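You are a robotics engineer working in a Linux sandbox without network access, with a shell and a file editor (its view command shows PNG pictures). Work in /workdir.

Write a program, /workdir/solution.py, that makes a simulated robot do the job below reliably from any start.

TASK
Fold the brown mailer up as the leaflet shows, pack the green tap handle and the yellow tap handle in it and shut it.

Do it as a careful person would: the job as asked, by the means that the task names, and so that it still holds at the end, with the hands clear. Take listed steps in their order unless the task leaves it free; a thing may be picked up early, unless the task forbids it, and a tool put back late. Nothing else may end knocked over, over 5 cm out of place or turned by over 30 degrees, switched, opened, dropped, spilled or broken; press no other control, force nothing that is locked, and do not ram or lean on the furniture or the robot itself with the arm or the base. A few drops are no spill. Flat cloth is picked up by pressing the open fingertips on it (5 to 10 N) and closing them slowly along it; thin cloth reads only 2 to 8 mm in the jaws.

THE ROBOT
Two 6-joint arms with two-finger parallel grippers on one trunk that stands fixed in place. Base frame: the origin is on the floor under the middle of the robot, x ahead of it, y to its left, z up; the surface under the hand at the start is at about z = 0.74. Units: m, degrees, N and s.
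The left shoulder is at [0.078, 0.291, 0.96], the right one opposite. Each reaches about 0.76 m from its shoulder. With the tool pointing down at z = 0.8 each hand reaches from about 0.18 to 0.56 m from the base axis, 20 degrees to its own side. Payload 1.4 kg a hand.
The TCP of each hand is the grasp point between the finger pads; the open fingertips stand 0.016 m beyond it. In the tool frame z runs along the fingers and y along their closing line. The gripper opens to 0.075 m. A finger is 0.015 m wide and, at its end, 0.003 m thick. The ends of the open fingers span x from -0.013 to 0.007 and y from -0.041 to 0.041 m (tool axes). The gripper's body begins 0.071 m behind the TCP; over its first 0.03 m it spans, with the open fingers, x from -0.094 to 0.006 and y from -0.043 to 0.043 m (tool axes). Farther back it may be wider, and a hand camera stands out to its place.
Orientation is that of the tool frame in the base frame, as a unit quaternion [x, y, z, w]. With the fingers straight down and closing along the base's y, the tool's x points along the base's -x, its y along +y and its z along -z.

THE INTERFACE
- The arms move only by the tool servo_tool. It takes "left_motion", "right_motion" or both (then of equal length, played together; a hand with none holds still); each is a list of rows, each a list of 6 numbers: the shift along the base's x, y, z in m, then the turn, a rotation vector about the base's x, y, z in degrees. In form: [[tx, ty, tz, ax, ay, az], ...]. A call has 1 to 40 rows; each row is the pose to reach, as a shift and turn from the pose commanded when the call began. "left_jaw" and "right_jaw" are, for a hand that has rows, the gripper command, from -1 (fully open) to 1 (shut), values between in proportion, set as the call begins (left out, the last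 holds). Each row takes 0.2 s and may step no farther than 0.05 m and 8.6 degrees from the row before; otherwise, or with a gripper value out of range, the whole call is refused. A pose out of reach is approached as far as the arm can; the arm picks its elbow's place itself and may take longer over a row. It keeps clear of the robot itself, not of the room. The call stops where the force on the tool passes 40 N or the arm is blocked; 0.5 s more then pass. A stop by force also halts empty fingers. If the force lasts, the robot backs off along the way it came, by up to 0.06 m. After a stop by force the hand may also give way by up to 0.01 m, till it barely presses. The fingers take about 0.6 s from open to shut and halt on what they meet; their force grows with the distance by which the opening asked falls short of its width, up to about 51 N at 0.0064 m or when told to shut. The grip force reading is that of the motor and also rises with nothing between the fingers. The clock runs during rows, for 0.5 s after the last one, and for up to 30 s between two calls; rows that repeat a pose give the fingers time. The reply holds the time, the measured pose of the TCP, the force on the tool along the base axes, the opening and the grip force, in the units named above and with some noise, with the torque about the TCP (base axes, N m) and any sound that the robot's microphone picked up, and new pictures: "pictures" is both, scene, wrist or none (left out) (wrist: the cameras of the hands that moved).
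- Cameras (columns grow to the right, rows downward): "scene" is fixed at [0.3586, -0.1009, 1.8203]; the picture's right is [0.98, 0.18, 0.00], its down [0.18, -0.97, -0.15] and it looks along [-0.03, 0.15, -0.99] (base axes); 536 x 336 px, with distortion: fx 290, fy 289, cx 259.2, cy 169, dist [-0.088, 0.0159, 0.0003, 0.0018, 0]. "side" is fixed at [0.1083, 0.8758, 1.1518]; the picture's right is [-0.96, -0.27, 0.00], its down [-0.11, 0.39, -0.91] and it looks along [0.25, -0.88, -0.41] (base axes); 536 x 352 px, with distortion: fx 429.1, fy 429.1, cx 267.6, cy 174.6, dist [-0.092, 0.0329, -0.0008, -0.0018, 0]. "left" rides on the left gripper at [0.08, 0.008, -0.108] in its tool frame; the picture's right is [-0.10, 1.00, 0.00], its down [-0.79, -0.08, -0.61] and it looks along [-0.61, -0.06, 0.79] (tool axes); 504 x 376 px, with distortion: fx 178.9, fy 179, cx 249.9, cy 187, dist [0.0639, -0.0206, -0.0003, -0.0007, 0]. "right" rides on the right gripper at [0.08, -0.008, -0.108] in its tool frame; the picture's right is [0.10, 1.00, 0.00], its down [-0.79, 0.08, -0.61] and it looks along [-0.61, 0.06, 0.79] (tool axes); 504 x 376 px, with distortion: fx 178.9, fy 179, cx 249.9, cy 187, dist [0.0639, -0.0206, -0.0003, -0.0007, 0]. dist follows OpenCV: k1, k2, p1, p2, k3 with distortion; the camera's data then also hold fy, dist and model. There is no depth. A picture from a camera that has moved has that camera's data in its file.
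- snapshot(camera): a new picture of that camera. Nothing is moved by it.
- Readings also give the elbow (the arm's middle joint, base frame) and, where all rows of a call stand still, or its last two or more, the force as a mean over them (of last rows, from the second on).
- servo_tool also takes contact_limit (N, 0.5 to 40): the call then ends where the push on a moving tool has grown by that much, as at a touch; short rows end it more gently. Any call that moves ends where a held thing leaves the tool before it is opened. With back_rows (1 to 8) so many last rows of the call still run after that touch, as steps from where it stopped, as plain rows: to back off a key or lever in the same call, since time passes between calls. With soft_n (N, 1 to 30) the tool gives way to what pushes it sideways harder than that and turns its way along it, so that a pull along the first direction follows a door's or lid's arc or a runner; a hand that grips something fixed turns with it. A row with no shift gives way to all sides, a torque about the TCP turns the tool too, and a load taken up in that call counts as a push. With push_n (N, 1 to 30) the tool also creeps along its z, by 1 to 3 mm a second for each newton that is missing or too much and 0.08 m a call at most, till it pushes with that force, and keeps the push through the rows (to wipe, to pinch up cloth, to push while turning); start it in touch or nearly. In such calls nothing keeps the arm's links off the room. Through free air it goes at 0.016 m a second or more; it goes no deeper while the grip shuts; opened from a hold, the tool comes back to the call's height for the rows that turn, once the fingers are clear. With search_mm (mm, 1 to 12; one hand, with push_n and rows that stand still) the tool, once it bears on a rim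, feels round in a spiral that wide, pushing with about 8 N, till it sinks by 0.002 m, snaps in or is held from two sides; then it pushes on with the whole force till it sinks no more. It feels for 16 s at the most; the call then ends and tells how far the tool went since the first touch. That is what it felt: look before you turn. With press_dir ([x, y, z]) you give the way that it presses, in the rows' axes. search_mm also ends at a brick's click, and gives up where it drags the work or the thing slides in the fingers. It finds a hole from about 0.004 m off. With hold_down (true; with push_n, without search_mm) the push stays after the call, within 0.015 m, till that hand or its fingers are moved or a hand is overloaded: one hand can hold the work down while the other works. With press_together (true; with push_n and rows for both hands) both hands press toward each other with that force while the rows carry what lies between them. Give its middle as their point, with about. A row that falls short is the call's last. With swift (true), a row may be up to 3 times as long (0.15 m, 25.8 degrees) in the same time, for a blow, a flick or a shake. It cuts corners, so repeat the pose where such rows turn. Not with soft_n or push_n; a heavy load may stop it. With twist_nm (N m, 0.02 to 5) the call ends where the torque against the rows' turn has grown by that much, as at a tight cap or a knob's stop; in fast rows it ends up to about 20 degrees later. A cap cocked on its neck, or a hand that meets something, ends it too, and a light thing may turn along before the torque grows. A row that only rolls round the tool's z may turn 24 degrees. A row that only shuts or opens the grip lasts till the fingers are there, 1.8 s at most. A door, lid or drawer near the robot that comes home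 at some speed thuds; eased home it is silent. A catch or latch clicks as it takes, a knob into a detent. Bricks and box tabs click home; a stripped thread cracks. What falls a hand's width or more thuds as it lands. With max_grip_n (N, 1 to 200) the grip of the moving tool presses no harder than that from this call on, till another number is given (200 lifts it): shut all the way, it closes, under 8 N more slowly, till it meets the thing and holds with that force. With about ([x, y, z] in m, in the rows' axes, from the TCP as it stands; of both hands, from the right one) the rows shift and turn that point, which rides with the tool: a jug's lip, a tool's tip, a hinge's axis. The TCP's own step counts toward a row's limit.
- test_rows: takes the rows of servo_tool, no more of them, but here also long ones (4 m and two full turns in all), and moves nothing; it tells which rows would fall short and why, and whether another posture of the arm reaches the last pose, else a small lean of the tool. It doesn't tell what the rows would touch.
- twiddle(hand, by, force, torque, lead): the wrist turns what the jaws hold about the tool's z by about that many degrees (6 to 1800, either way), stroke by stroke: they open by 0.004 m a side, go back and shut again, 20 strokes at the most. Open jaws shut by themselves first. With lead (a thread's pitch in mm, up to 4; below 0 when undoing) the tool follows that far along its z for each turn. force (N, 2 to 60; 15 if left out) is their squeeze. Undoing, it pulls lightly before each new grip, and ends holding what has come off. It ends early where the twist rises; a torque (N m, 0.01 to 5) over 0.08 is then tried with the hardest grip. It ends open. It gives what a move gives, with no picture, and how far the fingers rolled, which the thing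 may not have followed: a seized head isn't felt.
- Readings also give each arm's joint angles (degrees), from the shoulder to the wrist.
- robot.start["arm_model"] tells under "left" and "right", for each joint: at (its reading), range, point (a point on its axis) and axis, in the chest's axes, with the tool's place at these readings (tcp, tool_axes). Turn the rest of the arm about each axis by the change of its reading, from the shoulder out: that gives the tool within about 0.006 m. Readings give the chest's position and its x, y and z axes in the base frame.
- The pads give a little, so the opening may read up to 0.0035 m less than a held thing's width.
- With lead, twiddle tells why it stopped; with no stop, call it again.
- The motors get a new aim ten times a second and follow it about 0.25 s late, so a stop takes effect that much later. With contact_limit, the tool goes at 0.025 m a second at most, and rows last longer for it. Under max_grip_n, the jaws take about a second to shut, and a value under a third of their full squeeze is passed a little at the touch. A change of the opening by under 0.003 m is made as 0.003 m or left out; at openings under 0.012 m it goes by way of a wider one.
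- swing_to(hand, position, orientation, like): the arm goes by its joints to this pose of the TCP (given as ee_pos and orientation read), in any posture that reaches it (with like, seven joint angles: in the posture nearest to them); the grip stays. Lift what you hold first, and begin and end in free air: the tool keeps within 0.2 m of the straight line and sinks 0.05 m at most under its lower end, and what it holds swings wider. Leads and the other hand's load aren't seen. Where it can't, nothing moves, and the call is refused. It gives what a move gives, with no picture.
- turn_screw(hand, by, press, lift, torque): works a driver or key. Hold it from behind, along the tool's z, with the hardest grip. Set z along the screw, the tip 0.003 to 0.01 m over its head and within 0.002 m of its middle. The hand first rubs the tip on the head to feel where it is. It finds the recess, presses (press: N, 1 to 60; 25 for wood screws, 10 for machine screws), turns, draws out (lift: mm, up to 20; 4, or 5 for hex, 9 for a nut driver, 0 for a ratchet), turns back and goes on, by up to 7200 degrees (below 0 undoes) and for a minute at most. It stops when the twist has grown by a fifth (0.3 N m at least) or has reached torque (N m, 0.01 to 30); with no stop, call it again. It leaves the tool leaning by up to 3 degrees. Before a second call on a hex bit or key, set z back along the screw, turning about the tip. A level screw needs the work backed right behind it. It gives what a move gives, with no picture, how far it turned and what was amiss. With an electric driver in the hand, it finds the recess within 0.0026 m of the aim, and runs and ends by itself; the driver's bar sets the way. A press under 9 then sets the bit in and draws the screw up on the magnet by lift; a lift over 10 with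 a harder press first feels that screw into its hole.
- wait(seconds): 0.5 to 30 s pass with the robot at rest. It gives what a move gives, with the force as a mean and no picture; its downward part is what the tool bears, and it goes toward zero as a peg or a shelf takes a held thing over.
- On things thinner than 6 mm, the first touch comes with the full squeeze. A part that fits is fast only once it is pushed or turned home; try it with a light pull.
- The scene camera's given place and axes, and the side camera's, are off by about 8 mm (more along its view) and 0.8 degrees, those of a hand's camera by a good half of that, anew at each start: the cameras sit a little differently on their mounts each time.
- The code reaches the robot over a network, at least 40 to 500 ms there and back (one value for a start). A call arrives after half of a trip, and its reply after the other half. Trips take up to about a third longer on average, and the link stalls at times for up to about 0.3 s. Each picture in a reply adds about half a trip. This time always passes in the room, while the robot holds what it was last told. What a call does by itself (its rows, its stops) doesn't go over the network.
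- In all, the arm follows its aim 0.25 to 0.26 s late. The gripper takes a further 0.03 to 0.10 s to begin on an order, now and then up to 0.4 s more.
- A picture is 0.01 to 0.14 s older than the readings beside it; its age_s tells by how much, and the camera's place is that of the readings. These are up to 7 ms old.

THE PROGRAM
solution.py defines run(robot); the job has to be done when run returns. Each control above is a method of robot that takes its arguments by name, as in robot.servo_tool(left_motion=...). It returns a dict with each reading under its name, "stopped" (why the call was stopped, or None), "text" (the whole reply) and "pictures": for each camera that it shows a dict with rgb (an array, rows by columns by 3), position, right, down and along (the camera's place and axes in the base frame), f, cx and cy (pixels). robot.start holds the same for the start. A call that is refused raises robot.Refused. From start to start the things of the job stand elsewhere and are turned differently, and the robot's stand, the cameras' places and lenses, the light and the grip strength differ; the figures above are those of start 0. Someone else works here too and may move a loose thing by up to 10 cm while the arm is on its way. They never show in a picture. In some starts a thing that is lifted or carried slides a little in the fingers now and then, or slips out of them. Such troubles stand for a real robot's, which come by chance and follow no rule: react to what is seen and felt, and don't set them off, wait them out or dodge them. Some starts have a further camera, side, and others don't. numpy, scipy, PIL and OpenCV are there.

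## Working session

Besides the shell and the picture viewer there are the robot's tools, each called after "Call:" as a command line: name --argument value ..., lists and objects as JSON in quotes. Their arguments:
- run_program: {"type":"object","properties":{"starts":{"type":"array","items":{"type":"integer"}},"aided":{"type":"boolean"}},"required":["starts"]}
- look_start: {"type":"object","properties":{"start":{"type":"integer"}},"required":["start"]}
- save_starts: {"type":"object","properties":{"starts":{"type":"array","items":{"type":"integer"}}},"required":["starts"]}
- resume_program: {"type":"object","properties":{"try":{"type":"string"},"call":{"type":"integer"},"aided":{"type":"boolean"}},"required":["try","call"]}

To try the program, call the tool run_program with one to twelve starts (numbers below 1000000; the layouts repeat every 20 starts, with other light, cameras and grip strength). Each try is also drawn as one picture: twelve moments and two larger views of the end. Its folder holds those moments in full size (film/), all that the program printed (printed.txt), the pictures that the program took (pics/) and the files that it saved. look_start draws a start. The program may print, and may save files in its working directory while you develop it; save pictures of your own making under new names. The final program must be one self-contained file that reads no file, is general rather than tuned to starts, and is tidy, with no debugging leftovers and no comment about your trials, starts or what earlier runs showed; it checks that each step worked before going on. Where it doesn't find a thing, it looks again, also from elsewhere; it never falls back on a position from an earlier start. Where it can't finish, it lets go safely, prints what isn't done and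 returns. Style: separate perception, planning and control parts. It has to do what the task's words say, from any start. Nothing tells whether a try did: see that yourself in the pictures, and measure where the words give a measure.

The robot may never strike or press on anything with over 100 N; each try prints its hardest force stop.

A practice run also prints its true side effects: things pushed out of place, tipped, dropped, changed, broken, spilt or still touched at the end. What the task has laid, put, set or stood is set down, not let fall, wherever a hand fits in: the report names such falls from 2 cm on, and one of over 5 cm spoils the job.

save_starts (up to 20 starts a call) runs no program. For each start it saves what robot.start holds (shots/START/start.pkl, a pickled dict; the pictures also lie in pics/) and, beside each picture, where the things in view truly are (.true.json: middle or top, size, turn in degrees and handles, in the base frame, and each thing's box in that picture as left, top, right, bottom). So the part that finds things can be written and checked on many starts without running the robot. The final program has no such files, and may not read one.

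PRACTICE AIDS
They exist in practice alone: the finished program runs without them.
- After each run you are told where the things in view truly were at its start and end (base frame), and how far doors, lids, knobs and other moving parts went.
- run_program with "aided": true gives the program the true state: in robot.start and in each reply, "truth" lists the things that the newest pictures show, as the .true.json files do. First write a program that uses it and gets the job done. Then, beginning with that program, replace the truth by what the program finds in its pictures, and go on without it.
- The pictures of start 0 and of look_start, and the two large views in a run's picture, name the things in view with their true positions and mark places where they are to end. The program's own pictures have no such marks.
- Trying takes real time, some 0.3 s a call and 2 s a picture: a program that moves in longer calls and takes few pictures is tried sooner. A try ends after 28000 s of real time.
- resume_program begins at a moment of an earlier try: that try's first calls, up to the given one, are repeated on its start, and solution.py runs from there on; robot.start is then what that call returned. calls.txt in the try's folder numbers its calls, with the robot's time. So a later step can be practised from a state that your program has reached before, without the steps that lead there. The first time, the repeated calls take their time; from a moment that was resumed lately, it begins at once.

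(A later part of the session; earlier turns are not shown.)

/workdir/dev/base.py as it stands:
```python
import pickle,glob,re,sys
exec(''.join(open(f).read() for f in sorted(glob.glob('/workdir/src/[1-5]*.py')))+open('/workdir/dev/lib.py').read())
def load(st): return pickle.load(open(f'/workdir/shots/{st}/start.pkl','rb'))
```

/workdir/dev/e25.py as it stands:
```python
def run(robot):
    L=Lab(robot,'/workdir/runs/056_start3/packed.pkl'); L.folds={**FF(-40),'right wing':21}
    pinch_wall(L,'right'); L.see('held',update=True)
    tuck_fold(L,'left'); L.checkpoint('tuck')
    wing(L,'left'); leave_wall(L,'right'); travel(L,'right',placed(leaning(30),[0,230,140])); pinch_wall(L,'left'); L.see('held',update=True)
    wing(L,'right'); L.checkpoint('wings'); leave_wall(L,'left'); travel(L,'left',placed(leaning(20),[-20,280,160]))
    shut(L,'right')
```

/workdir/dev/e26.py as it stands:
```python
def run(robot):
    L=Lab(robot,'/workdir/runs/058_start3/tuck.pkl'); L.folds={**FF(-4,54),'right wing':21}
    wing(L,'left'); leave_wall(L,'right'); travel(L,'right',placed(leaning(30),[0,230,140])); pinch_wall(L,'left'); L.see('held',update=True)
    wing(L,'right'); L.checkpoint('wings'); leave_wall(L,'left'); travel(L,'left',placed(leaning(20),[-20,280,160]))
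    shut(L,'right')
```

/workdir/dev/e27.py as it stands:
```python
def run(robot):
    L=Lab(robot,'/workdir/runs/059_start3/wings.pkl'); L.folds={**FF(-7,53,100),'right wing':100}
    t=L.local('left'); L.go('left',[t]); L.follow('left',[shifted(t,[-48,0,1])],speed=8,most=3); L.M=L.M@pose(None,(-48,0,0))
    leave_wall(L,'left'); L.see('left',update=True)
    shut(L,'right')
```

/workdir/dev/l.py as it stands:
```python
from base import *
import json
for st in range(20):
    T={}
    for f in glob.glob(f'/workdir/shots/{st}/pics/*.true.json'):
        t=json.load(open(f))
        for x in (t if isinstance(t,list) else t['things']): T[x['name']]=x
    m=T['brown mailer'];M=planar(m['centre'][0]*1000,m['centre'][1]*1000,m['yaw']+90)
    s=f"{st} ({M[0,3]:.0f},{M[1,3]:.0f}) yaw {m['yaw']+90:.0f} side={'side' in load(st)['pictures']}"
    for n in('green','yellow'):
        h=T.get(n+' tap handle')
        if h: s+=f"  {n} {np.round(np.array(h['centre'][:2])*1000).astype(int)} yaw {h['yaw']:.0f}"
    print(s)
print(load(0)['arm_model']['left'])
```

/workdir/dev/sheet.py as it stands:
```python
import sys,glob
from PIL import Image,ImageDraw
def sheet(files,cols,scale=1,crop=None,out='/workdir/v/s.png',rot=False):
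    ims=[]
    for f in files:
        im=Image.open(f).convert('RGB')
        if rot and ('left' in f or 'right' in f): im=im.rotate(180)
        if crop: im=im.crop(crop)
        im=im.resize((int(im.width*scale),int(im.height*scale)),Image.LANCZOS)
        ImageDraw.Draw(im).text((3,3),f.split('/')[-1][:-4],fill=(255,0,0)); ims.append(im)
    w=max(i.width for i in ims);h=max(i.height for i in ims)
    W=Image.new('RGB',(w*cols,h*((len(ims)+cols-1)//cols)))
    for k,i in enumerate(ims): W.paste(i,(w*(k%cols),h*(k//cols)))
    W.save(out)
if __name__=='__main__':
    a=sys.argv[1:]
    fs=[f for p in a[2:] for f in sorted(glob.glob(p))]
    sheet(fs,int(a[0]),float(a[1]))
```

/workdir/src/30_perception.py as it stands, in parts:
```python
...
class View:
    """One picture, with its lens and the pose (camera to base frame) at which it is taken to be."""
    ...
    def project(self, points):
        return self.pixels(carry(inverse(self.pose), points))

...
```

Call:
resume_program --try "059_start3" --call 457 --aided true

```text
start 3: the program ran to its end; ended at 1124 s after 70 calls; force stops 0; side effects: none; picture: runs/061_start3/film.png
truly, at the start (base frame, m): brown mailer middle [0.368, 0.042, 0.741], turned -90.0 degrees; green tap handle middle [0.475, 0.423, 0.749], turned -91.0 degrees; brown mailer inside top [0.372, 0.042, 0.743], turned -90.0 degrees; yellow tap handle middle [0.566, -0.192, 0.749], turned -173.0 degrees; brown mailer left wall top middle [0.368, 0.21, 0.741], turned to -0.0 degrees (shut 90.0, open 0.0); brown mailer left outer wall middle [0.368, 0.176, 0.741], turned to -0.0 degrees (shut 90.0, open 0.0); brown mailer left inner wall middle [0.368, 0.243, 0.741], turned to -0.0 degrees (shut 90.0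, open 0.0); brown mailer left front ear middle [0.287, 0.165, 0.741], turned to -0.0 degrees (shut 90.0, open 0.0); brown mailer left back ear middle [0.449, 0.165, 0.741], turned to 0.0 degrees (shut 90.0, open 0.0); brown mailer front wall middle [0.286, 0.042, 0.741], turned to 0.0 degrees (shut 90.0, open 0.0); brown mailer back wall middle [0.45, 0.042, 0.741], turned to -0.0 degrees (shut 90.0, open 0.0); brown mailer left lid wing middle [0.53, 0.157, 0.741], turned to 0.0 degrees (shut 90.0, open 0.0); brown mailer lid middle [0.531, 0.043, 0.741], turned to -0.0 degrees (shut 90.0, open 0.0); brown mailer right front ear middle [0.288, -0.08, 0.741], turned to -0.0 degrees (shut 90.0, open 0.0); brown mailer right outer wall middle [0.368, -0.092, 0.741], turned to -0.0 degrees (shut 90.0, open 0.0); brown mailer right inner wall middle [0.368, -0.158, 0.741], turned to -0.0 degrees (shut 90.0, open 0.0)
truly, at the end (base frame, m): brown mailer middle [0.371, 0.038, 0.741], turned -88.0 degrees; brown mailer back wall middle [0.422, 0.04, 0.772], turned to 91.2 degrees (shut 90.0, open 0.0); brown mailer lid middle [0.371, 0.038, 0.8], turned to 91.5 degrees (shut 90.0, open 0.0); brown mailer left lid wing middle [0.369, 0.127, 0.778], turned to 96.8 degrees (shut 90.0, open 0.0); brown mailer left inner wall middle [0.367, 0.134, 0.773], turned to 94.1 degrees (shut 90.0, open 0.0); brown mailer left wall top middle [0.367, 0.138, 0.803], turned to 85.2 degrees (shut 90.0, open 0.0); brown mailer left outer wall middle [0.367, 0.141, 0.772], turned to 89.6 degrees (shut 90.0, open 0.0); brown mailer tuck flap middle [0.322, 0.036, 0.771], turned to 88.1 degrees (shut 90.0, open 0.0); brown mailer front wall middle [0.319, 0.036, 0.772], turned to 89.2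 degrees (shut 90.0, open 0.0); brown mailer right lid wing middle [0.375, -0.05, 0.778], turned to 99.0 degrees (shut 90.0, open 0.0); brown mailer right inner wall middle [0.374, -0.058, 0.774], turned to 96.2 degrees (shut 90.0, open 0.0); brown mailer right wall top middle [0.375, -0.062, 0.803], turned to 83.1 degrees (shut 90.0, open 0.0); leaflet middle [0.802, 0.03, 0.873], turned -84.0 degrees
truly, parts that move: brown mailer left wall top turns from 90 (shut) to 0 (open) degrees: -0 at the start, -0 to 85.3 on the way, 85.2 at the end; brown mailer left outer wall turns from 90 (shut) to 0 (open) degrees: -0 at the start, -0 to 89.6 on the way, 89.6 at the end; brown mailer left inner wall turns from 90 (shut) to 0 (open) degrees: -0 at the start, -0 to 94.1 on the way, 94.1 at the end; brown mailer left front ear turns from 90 (shut) to 0 (open) degrees: -0 at the start, -0 to -0 on the way, -0 at the end; brown mailer left back ear turns from 90 (shut) to 0 (open) degrees: 0 at the start, 0 to 0 on the way, 0 at the end; brown mailer front wall turns from 90 (shut) to 0 (open) degrees: 0 at the start, 0 to 90.5 on the way, 89.2 at the end; brown mailer back wall turns from 90 (shut) to 0 (open) degrees: -0 at the start, -0 to 91.3 on the way, 91.2 at the end; brown mailer left lid wing turns from 90 (shut) to 0 (open) degrees: 0 at the start, 0 to 99.5 on the way, 96.8 at the end
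,1.0,t0 | l[-2, 1, -2]/1 r[-1, 1, -1]/1
stop | B=90 F=90 lid=-8 tuck=53 Lo=90 Lt=85 Li=94 Lw=100 Ro=90 Rt=83 Ri=96 Rw=99 M=[365.0, 38.0, 741.0],1.0,t0 | l[1, -1, 3]/2 r[-1, 1, -1]/1
l-3 | B=90 F=90 lid=4 tuck=72 Lo=90 Lt=85 Li=94 Lw=99 Ro=90 Rt=83 Ri=96 Rw=99 M=[365.0, 38.0, 741.0],1.0,t0 | l[1, -1, 2]/3 r[4, 4, 10]F[0, 0, -4]/2
l1 | B=90 F=90 lid=8 tuck=87 Lo=90 Lt=85 Li=94 Lw=99 Ro=90 Rt=83 Ri=96 Rw=99 M=[365.0, 38.0, 741.0],1.0,t0 | l[1, -1, 2]/2 r[2, 4, 5]F[1, 1, -4]/5
l14 | B=90 F=90 lid=23 tuck=99 Lo=90 Lt=85 Li=94 Lw=99 Ro=90 Rt=83 Ri=96 Rw=99 M=[366.0, 39.0, 741.0],1.0,t0 | l[3, -1, 1]F[-1, 0, 0]/3 r[4, 5, 3]F[3, 2, -5]/5
l24 | B=90 F=90 lid=34 tuck=103 Lo=90 Lt=85 Li=94 Lw=99 Ro=90 Rt=83 Ri=96 Rw=99 M=[366.0, 39.0, 741.0],1.0,t0 | l[4, 0, 1]F[-2, 0, 0]/2 r[6, 6, 3]F[4, 1, -5]/5
l35 | B=90 F=90 lid=44 tuck=105 Lo=90 Lt=85 Li=94 Lw=99 Ro=90 Rt=83 Ri=96 Rw=99 M=[366.0, 39.0, 741.0],1.0,t0 | l[4, 0, 2]F[-2, 0, 0]/7 r[4, 6, 2]F[5, 1, -4]/5
l45 | B=90 F=90 lid=54 tuck=103 Lo=90 Lt=85 Li=94 Lw=99 Ro=90 Rt=83 Ri=96 Rw=99 M=[366.0, 39.0, 741.0],2.0,t0 | l[4, 0, 2]F[-3, 0, 0]/2 r[4, 6, 4]F[5, 1, -3]/4
l54 | B=90 F=90 lid=58 tuck=102 Lo=90 Lt=85 Li=94 Lw=99 Ro=90 Rt=83 Ri=96 Rw=99 M=[367.0, 39.0, 741.0],2.0,t0 | l[3, 1, 2]F[-4, 0, 0]/2 r[4, 4, 2]F[6, 2, -4]/6
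l60 | B=90 F=90 lid=66 tuck=106 Lo=90 Lt=85 Li=94 Lw=99 Ro=90 Rt=83 Ri=96 Rw=99 M=[367.0, 39.0, 741.0],2.0,t0 | l[3, 1, 2]F[-4, 0, 0]/2 r[1, 4, 6]F[5, 0, -2]/4
l66 | B=90 F=90 lid=69 tuck=104 Lo=90 Lt=85 Li=94 Lw=99 Ro=90 Rt=83 Ri=96 Rw=99 M=[368.0, 39.0, 741.0],2.0,t0 | l[3, 1, 2]F[-4, 0, 0]/4 r[0, 5, 5]F[5, 0, -1]/3
over | B=90 F=90 lid=68 tuck=104 Lo=90 Lt=85 Li=94 Lw=99 Ro=90 Rt=83 Ri=96 Rw=99 M=[372.0, 39.0, 741.0],2.0,t0 | l[-3, 2, -1]/2 r[-4, -1, -1]F[0, 0, -1]/3
78 | B=91 F=89 lid=77 tuck=100 Lo=90 Lt=85 Li=94 Lw=99 Ro=90 Rt=83 Ri=96 Rw=99 M=[372.0, 39.0, 741.0],2.0,t0 | l[-3, 2, -1]/3 r[-8, -2, 3]F[0, 0, -4]/3
88 | B=91 F=89 lid=91 tuck=88 Lo=90 Lt=85 Li=94 Lw=97 Ro=90 Rt=83 Ri=96 Rw=99 M=[371.0, 38.0, 741.0],2.0,t0 | l[-3, 1, -2]/1 r[-4, 1, 8]F[0, 0, -6]/5
[]
91 | B=91 F=89 lid=92 tuck=88 Lo=90 Lt=85 Li=94 Lw=97 Ro=90 Rt=83 Ri=96 Rw=99 M=[371.0, 38.0, 741.0],2.0,t0 | l[-3, 1, -2]/2 r[-3, 1, 6]F[0, 0, -12]/11
[]
free | B=91 F=89 lid=92 tuck=88 Lo=90 Lt=85 Li=94 Lw=97 Ro=90 Rt=83 Ri=96 Rw=99 M=[371.0, 38.0, 741.0],2.0,t0 | l[-3, 1, -2]/1 r[-5, 1, -3]/1
0
later | B=91 F=89 lid=92 tuck=88 Lo=90 Lt=85 Li=94 Lw=97 Ro=90 Rt=83 Ri=96 Rw=99 M=[371.0, 38.0, 741.0],2.0,t0 | l[-3, 2, -2]/1 r[-4, 1, -3]/1
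```

```bash
cd /workdir/dev; python3 - <<'EOF'
from sheet import *
fs=sorted(glob.glob('../runs/061_start3/pics/*side.png'))[-16:]
sheet([fs[i] for i in (0,2,5,7,8,9,10,12,15)],3,2.0,crop=(170,50,400,240))
EOF
```

```text
(no output)
```

View /workdir/v/s.png

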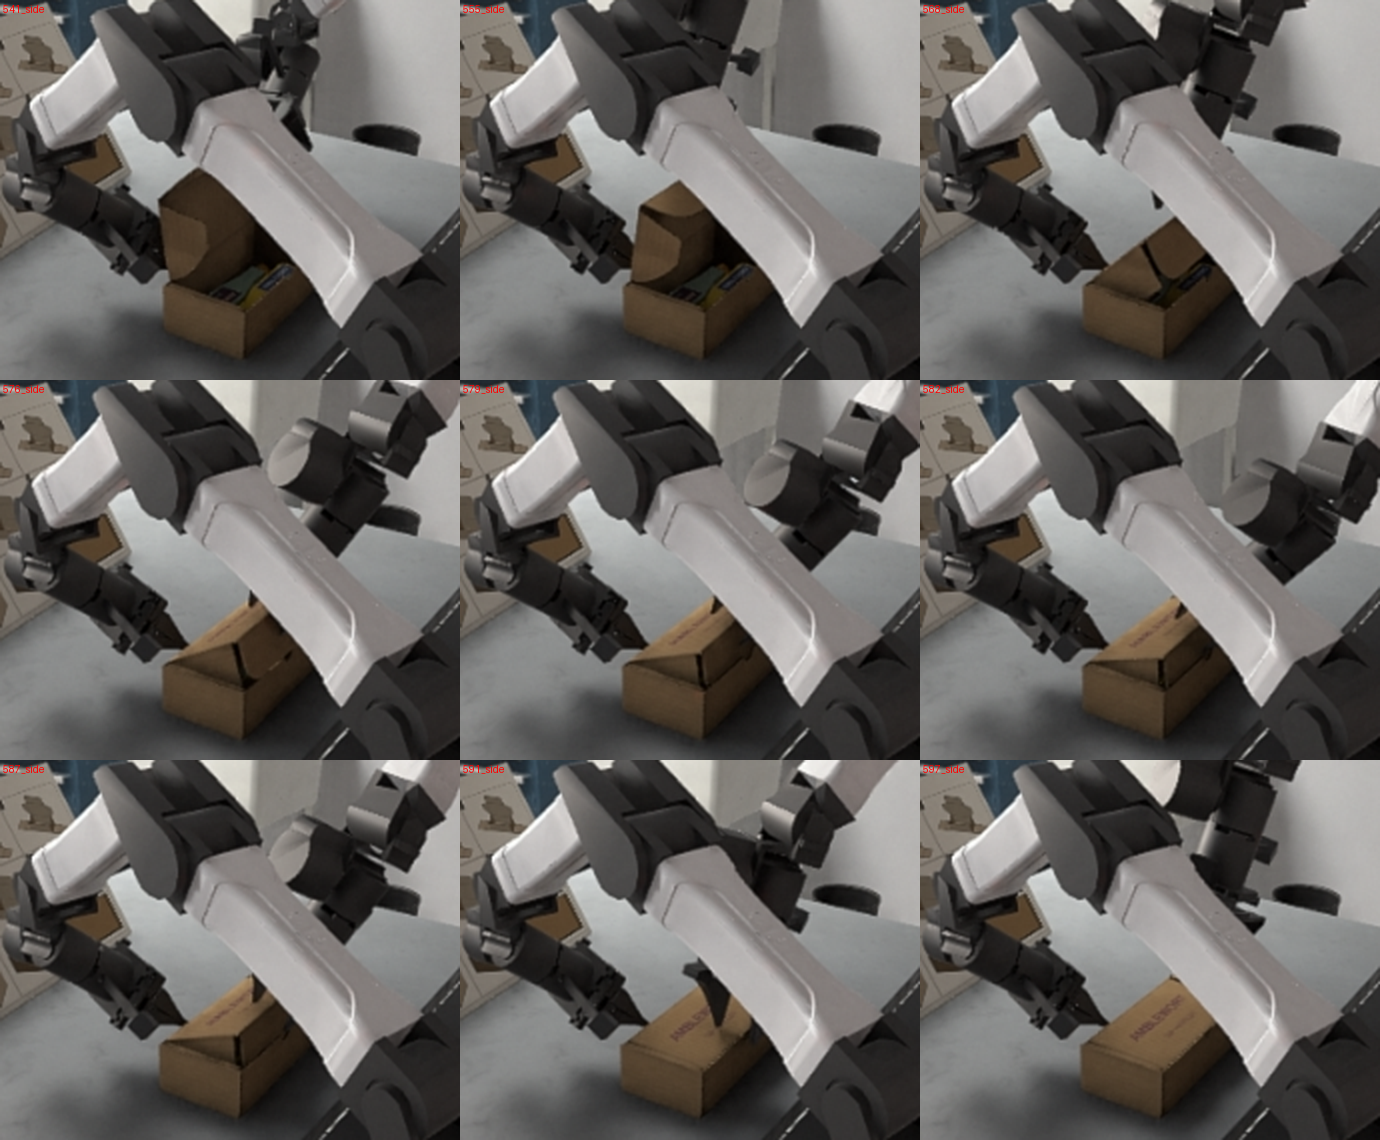

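```bash
cd /workdir/dev; ls ../shots/0/pics; python3 - <<'EOF'
from sheet import *
fs=[glob.glob(f'../shots/{k}/pics/*scene.png')[0] for k in range(20)]
sheet(fs,4,1.0,crop=(40,0,536,300))
EOF
```

```text
000_left.json
000_left.png
000_left.true.json
000_right.json
000_right.png
000_right.true.json
000_scene.json
000_scene.png
000_scene.true.json
000_side.json
000_side.png
000_side.true.json
```

View /workdir/v/s.png

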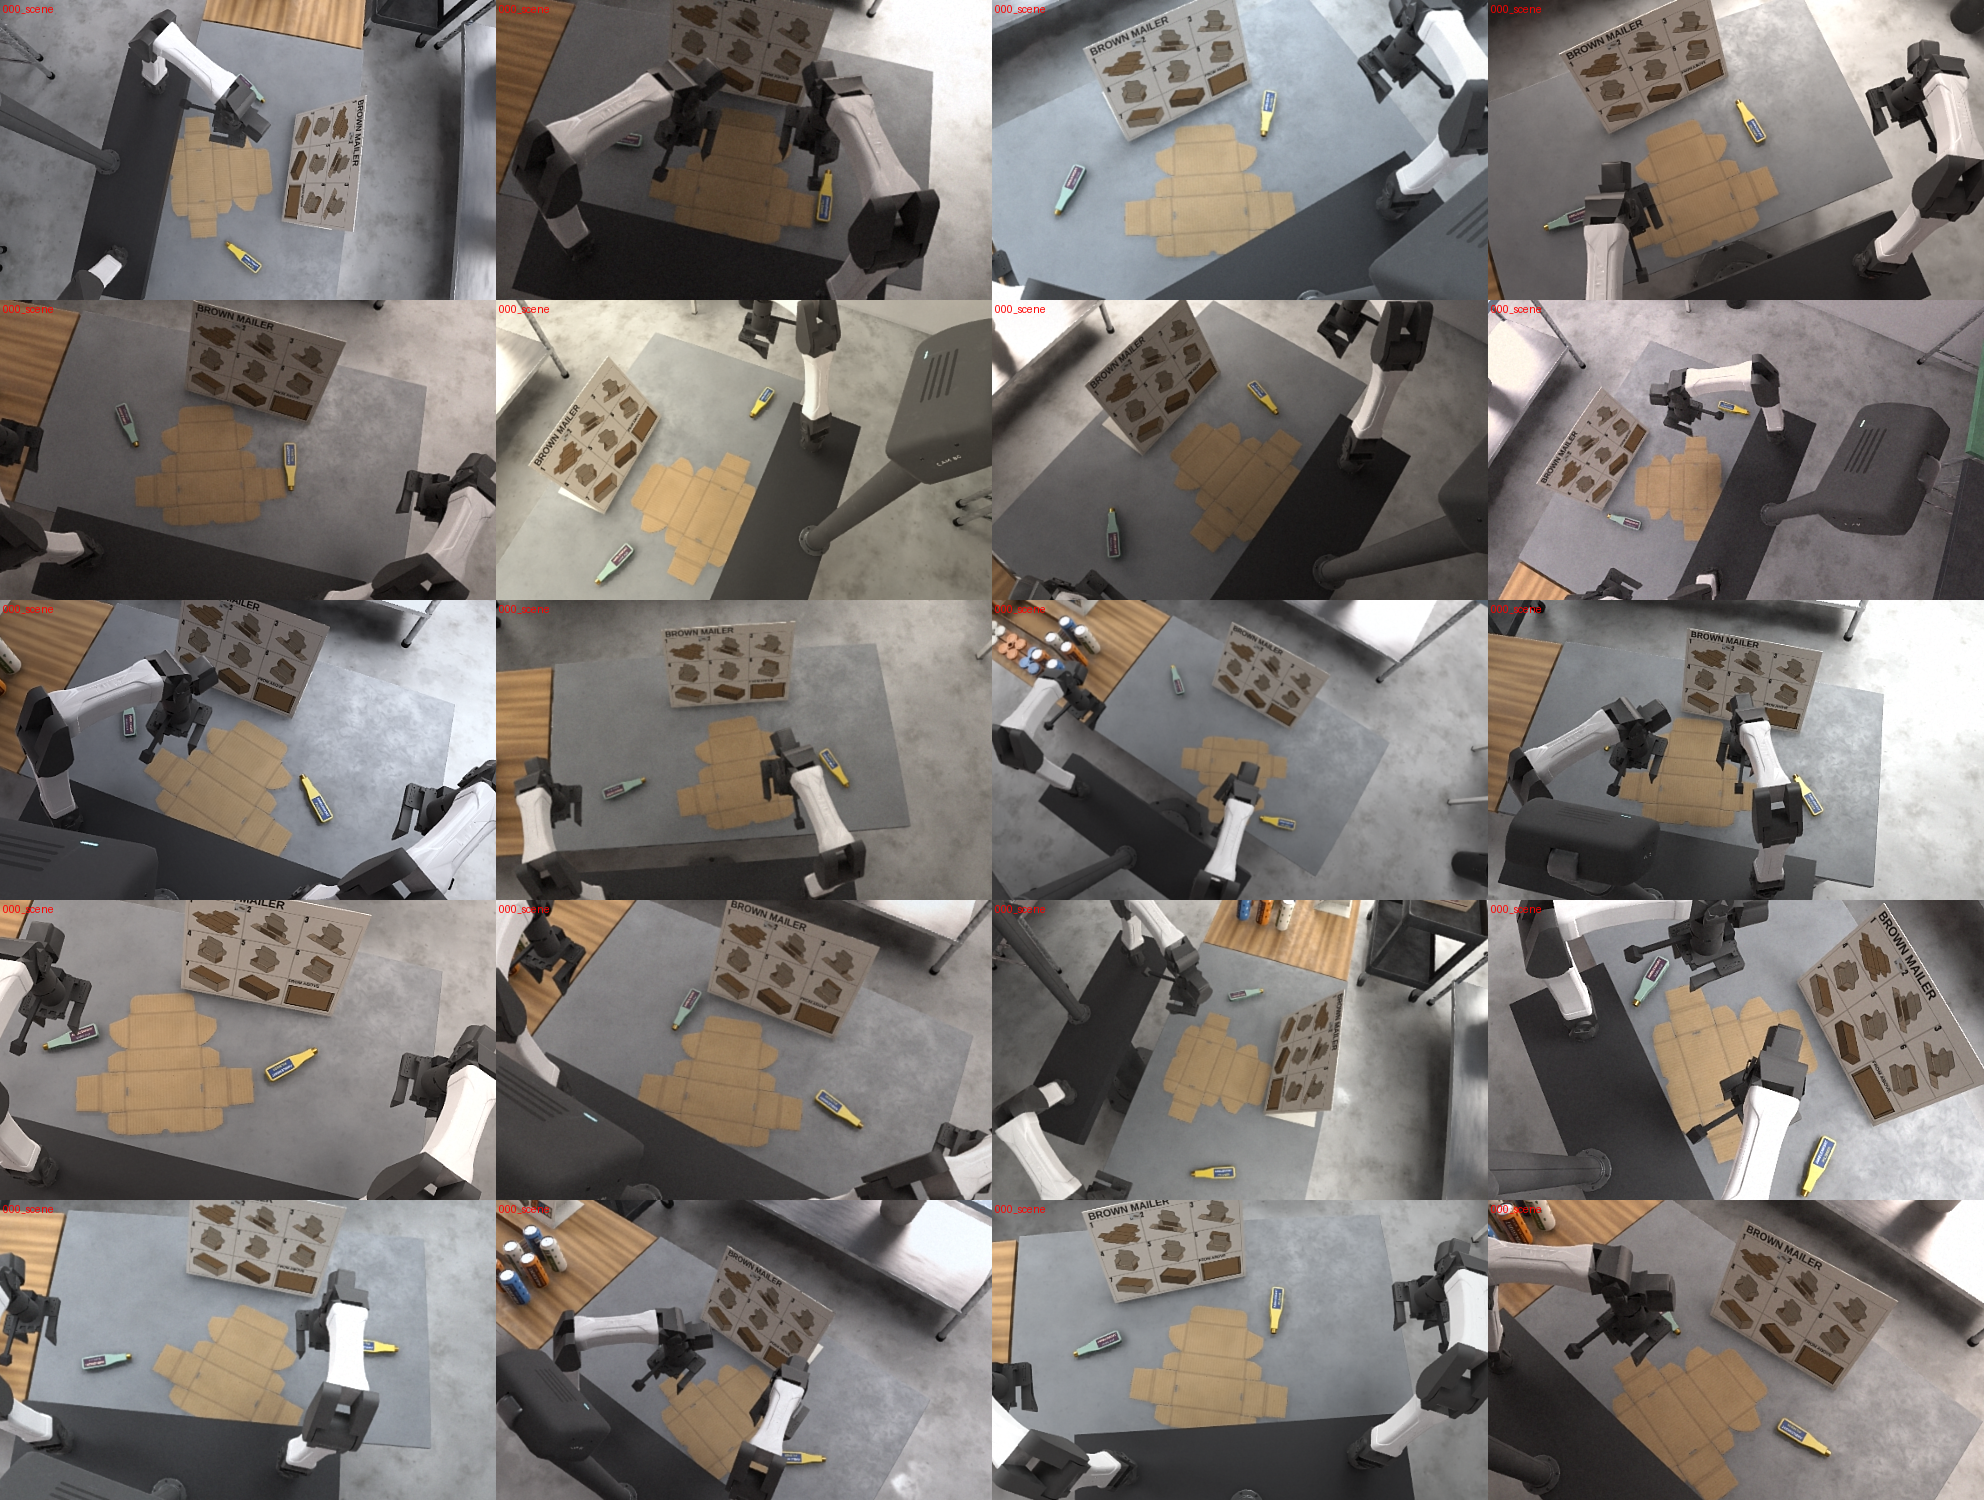

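```bash
cd /workdir/dev; python3 l.py | head -22; cat > top2.py <<'EOF'
from base import *
ims=[]
for k in range(20):
    S=load(k);v=View('scene',S['pictures']['scene'])
    X,Y=np.meshgrid(np.arange(950,50,-4.),np.arange(800,-800,-4.),indexing='ij')
    uv=v.project(np.stack([X,Y,X*0+740],-1)).astype(np.float32)
    im=cv2.remap(np.uint8(np.clip(v.rgb*110/np.median(v.rgb),0,255)),uv[...,0],uv[...,1],cv2.INTER_LINEAR)[...,::-1].copy()
    P=lambda x,y:(int((800-y)/4),int((950-x)/4))
    for s in (1,-1): cv2.rectangle(im,P(330,s*400),P(480,s*440),(0,0,255))
    for x in (165,300,600): cv2.line(im,P(x,10),P(x,-10),(0,255,0))
    cv2.putText(im,str(k),(3,15),0,.5,(0,255,255))
    ims.append(im)
cv2.imwrite('../v/s.png',np.vstack([np.hstack(ims[i:i+4]) for i in range(0,20,4)]))
EOF
python3 top2.py
```

```text
0 (266,28) yaw 14 side=True  green [395 402] yaw 145  yellow [ 473 -236] yaw -28
1 (283,-32) yaw 2 side=True  green [378 335] yaw -87  yellow [ 343 -287] yaw -179
2 (292,77) yaw -26 side=True  green [539 387] yaw -50  yellow [ 473 -218] yaw -41
3 (368,42) yaw 0 side=True  green [475 423] yaw -91  yellow [ 566 -192] yaw -173
4 (332,40) yaw 17 side=True  green [463 340] yaw 37  yellow [ 452 -186] yaw 13
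5 (272,16) yaw -1 side=True  green [482 293] yaw -106  yellow [ 277 -461] yaw -99
6 (267,-107) yaw -3 side=True  green [508 257] yaw 135  yellow [ 408 -404] yaw -19
7 (278,8) yaw 26 side=True  green [486 276] yaw -171  yellow [ 276 -399] yaw 7
8 (266,-18) yaw -15 side=True  green [432 333] yaw -152  yellow [ 372 -280] yaw -135
9 (400,-143) yaw 6 side=True  green [442 267] yaw 107  yellow [ 455 -455] yaw 28
10 (512,-140) yaw 208 side=True  green [699 298] yaw -130  yellow [ 397 -430] yaw -70
11 (333,-30) yaw 6 side=True  green [492 270] yaw -9  yellow [ 394 -401] yaw -142
12 (321,99) yaw 16 side=True  green [396 378] yaw -58  yellow [ 466 -211] yaw 132
13 (284,-30) yaw 17 side=True  green [496 196] yaw 1  yellow [ 412 -340] yaw 77
14 (440,-5) yaw -1 side=True  green [519 356] yaw -148  yellow [ 611 -375] yaw 21
15 (286,115) yaw -8 side=True  green [249 390] yaw 35  yellow [ 413 -214] yaw 37
16 (263,-123) yaw -21 side=True  green [317 249] yaw 105  yellow [ 434 -560] yaw 90
17 (306,-48) yaw -13 side=True  green [482 299] yaw -139  yellow [ 392 -340] yaw 125
18 (268,75) yaw -11 side=True  green [434 404] yaw -70  yellow [ 510 -147] yaw -11
19 (262,-103) yaw -12 side=True  green [480 138] yaw 78  yellow [ 460 -391] yaw 98
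{'at': [27.64, 10.11, 0.0, 94.74, 75.15, 89.35, 27.05], 'range': [[-148.0, 173.0], [-88.0, 118.0], [0.0, 0.0], [2.0, 175.0], [-88.0, 88.0], [2.0, 178.0], [-118.0, 118.0]], 'point': [[0.06, 0.3, -0.0409], [0.0777, 0.2907, 0.0], [0.0777, 0.2907, 0.0], [0.1187, 0.2692, 0.2599], [0.3421, 0.1522, 0.2551], [0.3772, 0.1339, 0.1812], [0.342, 0.1519, 0.1458]], 'axis': [[0.0, 0.0, -1.0], [0.464, 0.8859, 0.0], [0.0, 0.0, 0.0], [0.464, 0.8859, 0.0], [0.464, 0.8859, 0.0], [0.8859, -0.464, 0.0002], [0.0051, 0.0101, 0.9999]], 'slides': [False, False, False, False, False, False, False], 'tcp': [0.2973, 0.151, 0.0151], 'tool_axes': [[-0.9999, 0.0104, 0.005], [0.0104, 0.9999, -0.0102], [-0.0051, -0.0101, -0.9999]]}
```

View /workdir/v/s.png

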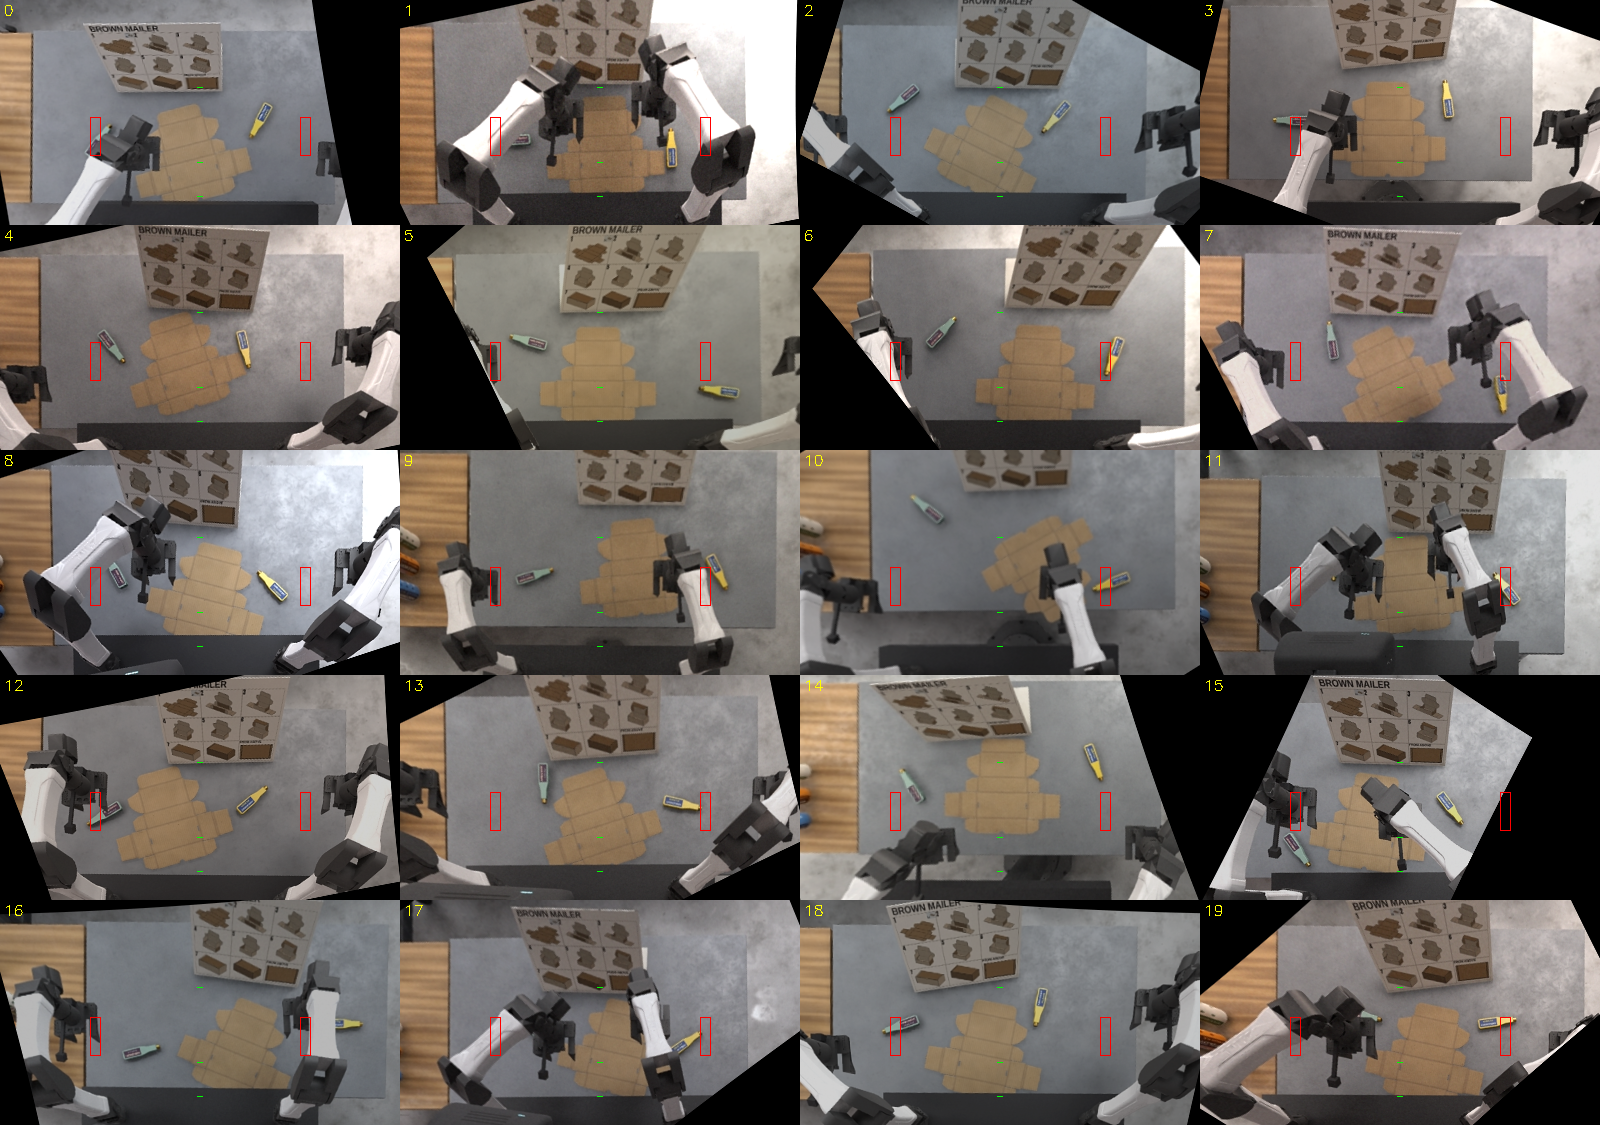

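```bash
cd /workdir; ls; wc -l src/*.py dev/lab.py dev/lid.py dev/lib.py dev/e18.py dev/e23.py dev/e24.py dev/e25.py dev/e26.py dev/e27.py; cat mk.sh; cat src/10_geometry.py
```

```text
dev
mk.sh
pics
runs
shots
solution.py
src
start0
tab.py
v
  157 src/10_geometry.py
  129 src/20_kinematics.py
  177 src/30_perception.py
   27 src/35_calibration.py
   79 src/40_planning.py
  100 src/45_routes.py
  199 src/50_control.py
  217 dev/lab.py
   76 dev/lid.py
   64 dev/lib.py
    8 dev/e18.py
    5 dev/e23.py
   10 dev/e24.py
    7 dev/e25.py
    5 dev/e26.py
    5 dev/e27.py
 1265 total
#!/bin/bash
cd /workdir; cat src/[1-5]*.py dev/lib.py "$@" > solution.py; cp runs/*/cal_*.pkl dev/ 2>/dev/null; python3 -c "import ast;ast.parse(open('solution.py').read())"
import re
from functools import lru_cache

import cv2
import numpy as np
from scipy.ndimage import gaussian_filter1d, map_coordinates
from scipy.optimize import least_squares
from scipy.sparse.csgraph import dijkstra
from scipy.spatial import cKDTree


class Trouble(Exception):
    """A step cannot be done or did not work."""


# ======================================================================================
# Geometry: lengths in mm, angles in degrees, poses as 4 x 4 matrices
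# ======================================================================================

HANDS = ("left", "right")
SIDE = {"left": 1, "right": -1}
OTHER = {"left": "right", "right": "left"}
TABLE_Z = 740.0


def sin(angle):
    return np.sin(np.radians(angle))


def cos(angle):
    return np.cos(np.radians(angle))


def wrap(angle):
    return (angle + 180.0) % 360.0 - 180.0


def unit(v):
    v = np.asarray(v, float)
    return v / (np.linalg.norm(v, axis=-1, keepdims=True) + 1e-12)


def rotation(vector):
    """Rotation matrix of a rotation vector."""
    return cv2.Rodrigues(np.radians(np.asarray(vector, float)))[0]


def rotation_vector(matrix):
    m = matrix[:3, :3]
    v = np.array([m[2, 1] - m[1, 2], m[0, 2] - m[2, 0], m[1, 0] - m[0, 1]]) / 2
    s, c = np.linalg.norm(v), (np.trace(m) - 1) / 2
    if c < -0.99:
        return np.degrees(cv2.Rodrigues(np.ascontiguousarray(m))[0].ravel())
    return np.degrees(v * (np.arctan2(s, c) / s if s > 1e-9 else 1.0))


def pose(matrix=None, position=(0, 0, 0)):
    t = np.eye(4)
    if matrix is not None:
        t[:3, :3] = matrix
    t[:3, 3] = position
    return t


def planar(x, y, yaw, z=TABLE_Z):
    return pose(rotation([0, 0, yaw]), (x, y, z))


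def yaw_of(t):
    return np.degrees(np.arctan2(t[1, 0], t[0, 0]))


def turn_about(point, vector):
    r = rotation(vector)
    return pose(r, point - r @ point)


def inverse(t):
    return pose(t[:3, :3].T, -t[:3, :3].T @ t[:3, 3])


def carry(t, points):
    return np.asarray(points, float) @ t[:3, :3].T + t[:3, 3]


def axes(z, x):
    """Tool axes with the fingers along z and the flat side of the fingers toward x."""
    z = unit(z)
    x = unit(np.asarray(x, float) - z * np.dot(x, z))
    return np.stack([x, np.cross(z, x), z], axis=1)


# ======================================================================================
# The mailer. Its frame: origin on the table under the middle of the floor panel,
# x toward the lid, y along the long side, z up.
# ======================================================================================

CARD = 3.0
FRONT_X, BACK_X, LID_X, TUCK_X, BLANK_END = -51.5, 51.5, 112.6, 212.2, 266.5
EAR_Y, WING_Y, OUTER_Y, TOP_Y, INNER_Y, RIM_Y = 99.9, 91.9, 103.3, 164.3, 171.1, 230.0
FRONT_EDGE = -113.0
CUT, FOLD = True, False


def mailer_panels():
    """name: (parent, point on the crease, axis of the crease, outline), parents first."""
    def whole(half, closing):
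        back = [(x, -y, half[i - 1][2] if i else closing) for i, (x, y, _) in enumerate(half)]
        return half + back[::-1]

    panels = {
        "floor": (None, None, None, whole([(FRONT_X, OUTER_Y, FOLD), (BACK_X, OUTER_Y, FOLD)], FOLD)),
        "front": ("floor", (FRONT_X, 0), (0, 1), whole(
            [(-102.5, 2, CUT), (-104, 5.5, CUT), (-107.5, 9.3, CUT), (FRONT_EDGE, 11, CUT),
             (FRONT_EDGE, EAR_Y, FOLD), (FRONT_X, EAR_Y, FOLD)], CUT)),
        "back": ("floor", (BACK_X, 0), (0, -1), whole([(BACK_X, EAR_Y, FOLD), (LID_X, EAR_Y, FOLD)], FOLD)),
        "lid": ("back", (LID_X, 0), (0, -1), whole([(LID_X, WING_Y, FOLD), (TUCK_X, WING_Y, FOLD)], FOLD)),
        "tuck": ("lid", (TUCK_X, 0), (0, -1), whole(
            [(TUCK_X, 88.5, CUT), (248, 88.5, CUT), (256, 85, CUT), (263, 78, CUT), (BLANK_END, 68, CUT)], FOLD)),
    }
    sided = {
        "front ear": ("front", EAR_Y, [(-111.5, EAR_Y, CUT), (-111, 123, CUT), (-96, 146, CUT), (-58, 146, CUT),
                                       (-55, 143, CUT), (-55, EAR_Y, FOLD)]),
        "back ear": ("back", EAR_Y, [(55, EAR_Y, CUT), (55, 143, CUT), (58, 146, CUT), (95, 146, CUT),
                                     (109.5, 124, CUT), (110.5, EAR_Y, FOLD)]),
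        "wing": ("lid", WING_Y, [(115, WING_Y, CUT), (116, 101, CUT), (120, 112, CUT), (127, 122, CUT),
                                 (137, 131, CUT), (147, 138, CUT), (157, 144, CUT), (187, 144, CUT),
                                 (205.5, WING_Y, FOLD)]),
        "outer": ("floor", OUTER_Y, [(-52.5, OUTER_Y, CUT), (-52.5, TOP_Y, FOLD), (52.5, TOP_Y, CUT),
                                     (52.5, OUTER_Y, FOLD)]),
        "top": ("outer", TOP_Y, [(-48.5, TOP_Y, CUT), (-48.3, INNER_Y, FOLD), (48.3, INNER_Y, CUT),
                                 (48.5, TOP_Y, FOLD)]),
        "inner": ("top", INNER_Y, [(-48.3, INNER_Y, CUT), (-46, RIM_Y, CUT), (-10, RIM_Y, CUT), (-9, 233.5, CUT),
                                   (9, 233.5, CUT), (10, RIM_Y, CUT), (46, RIM_Y, CUT), (48.3, INNER_Y, FOLD)]),
    }
    for hand, s in SIDE.items():
        for name, (parent, y, outline) in sided.items():
            parent = parent if parent in panels else f"{hand} {parent}"
            panels[f"{hand} {name}"] = (parent, (0, s * y), (s, 0), [(u, s * v, cut) for u, v, cut in outline])
    return panels


PANELS = mailer_panels()


def panel_poses(folds):
    """Where each panel is in the mailer's frame, as a move from its place in the flat blank."""
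    poses = {}
    for name, (parent, point, axis, _) in PANELS.items():
        if parent is None:
            poses[name] = np.eye(4)
        else:
            poses[name] = poses[parent] @ turn_about(np.array([*point, CARD / 2]),
                                                     np.array([*axis, 0.0]) * folds.get(name, 0.0))
    return poses
```

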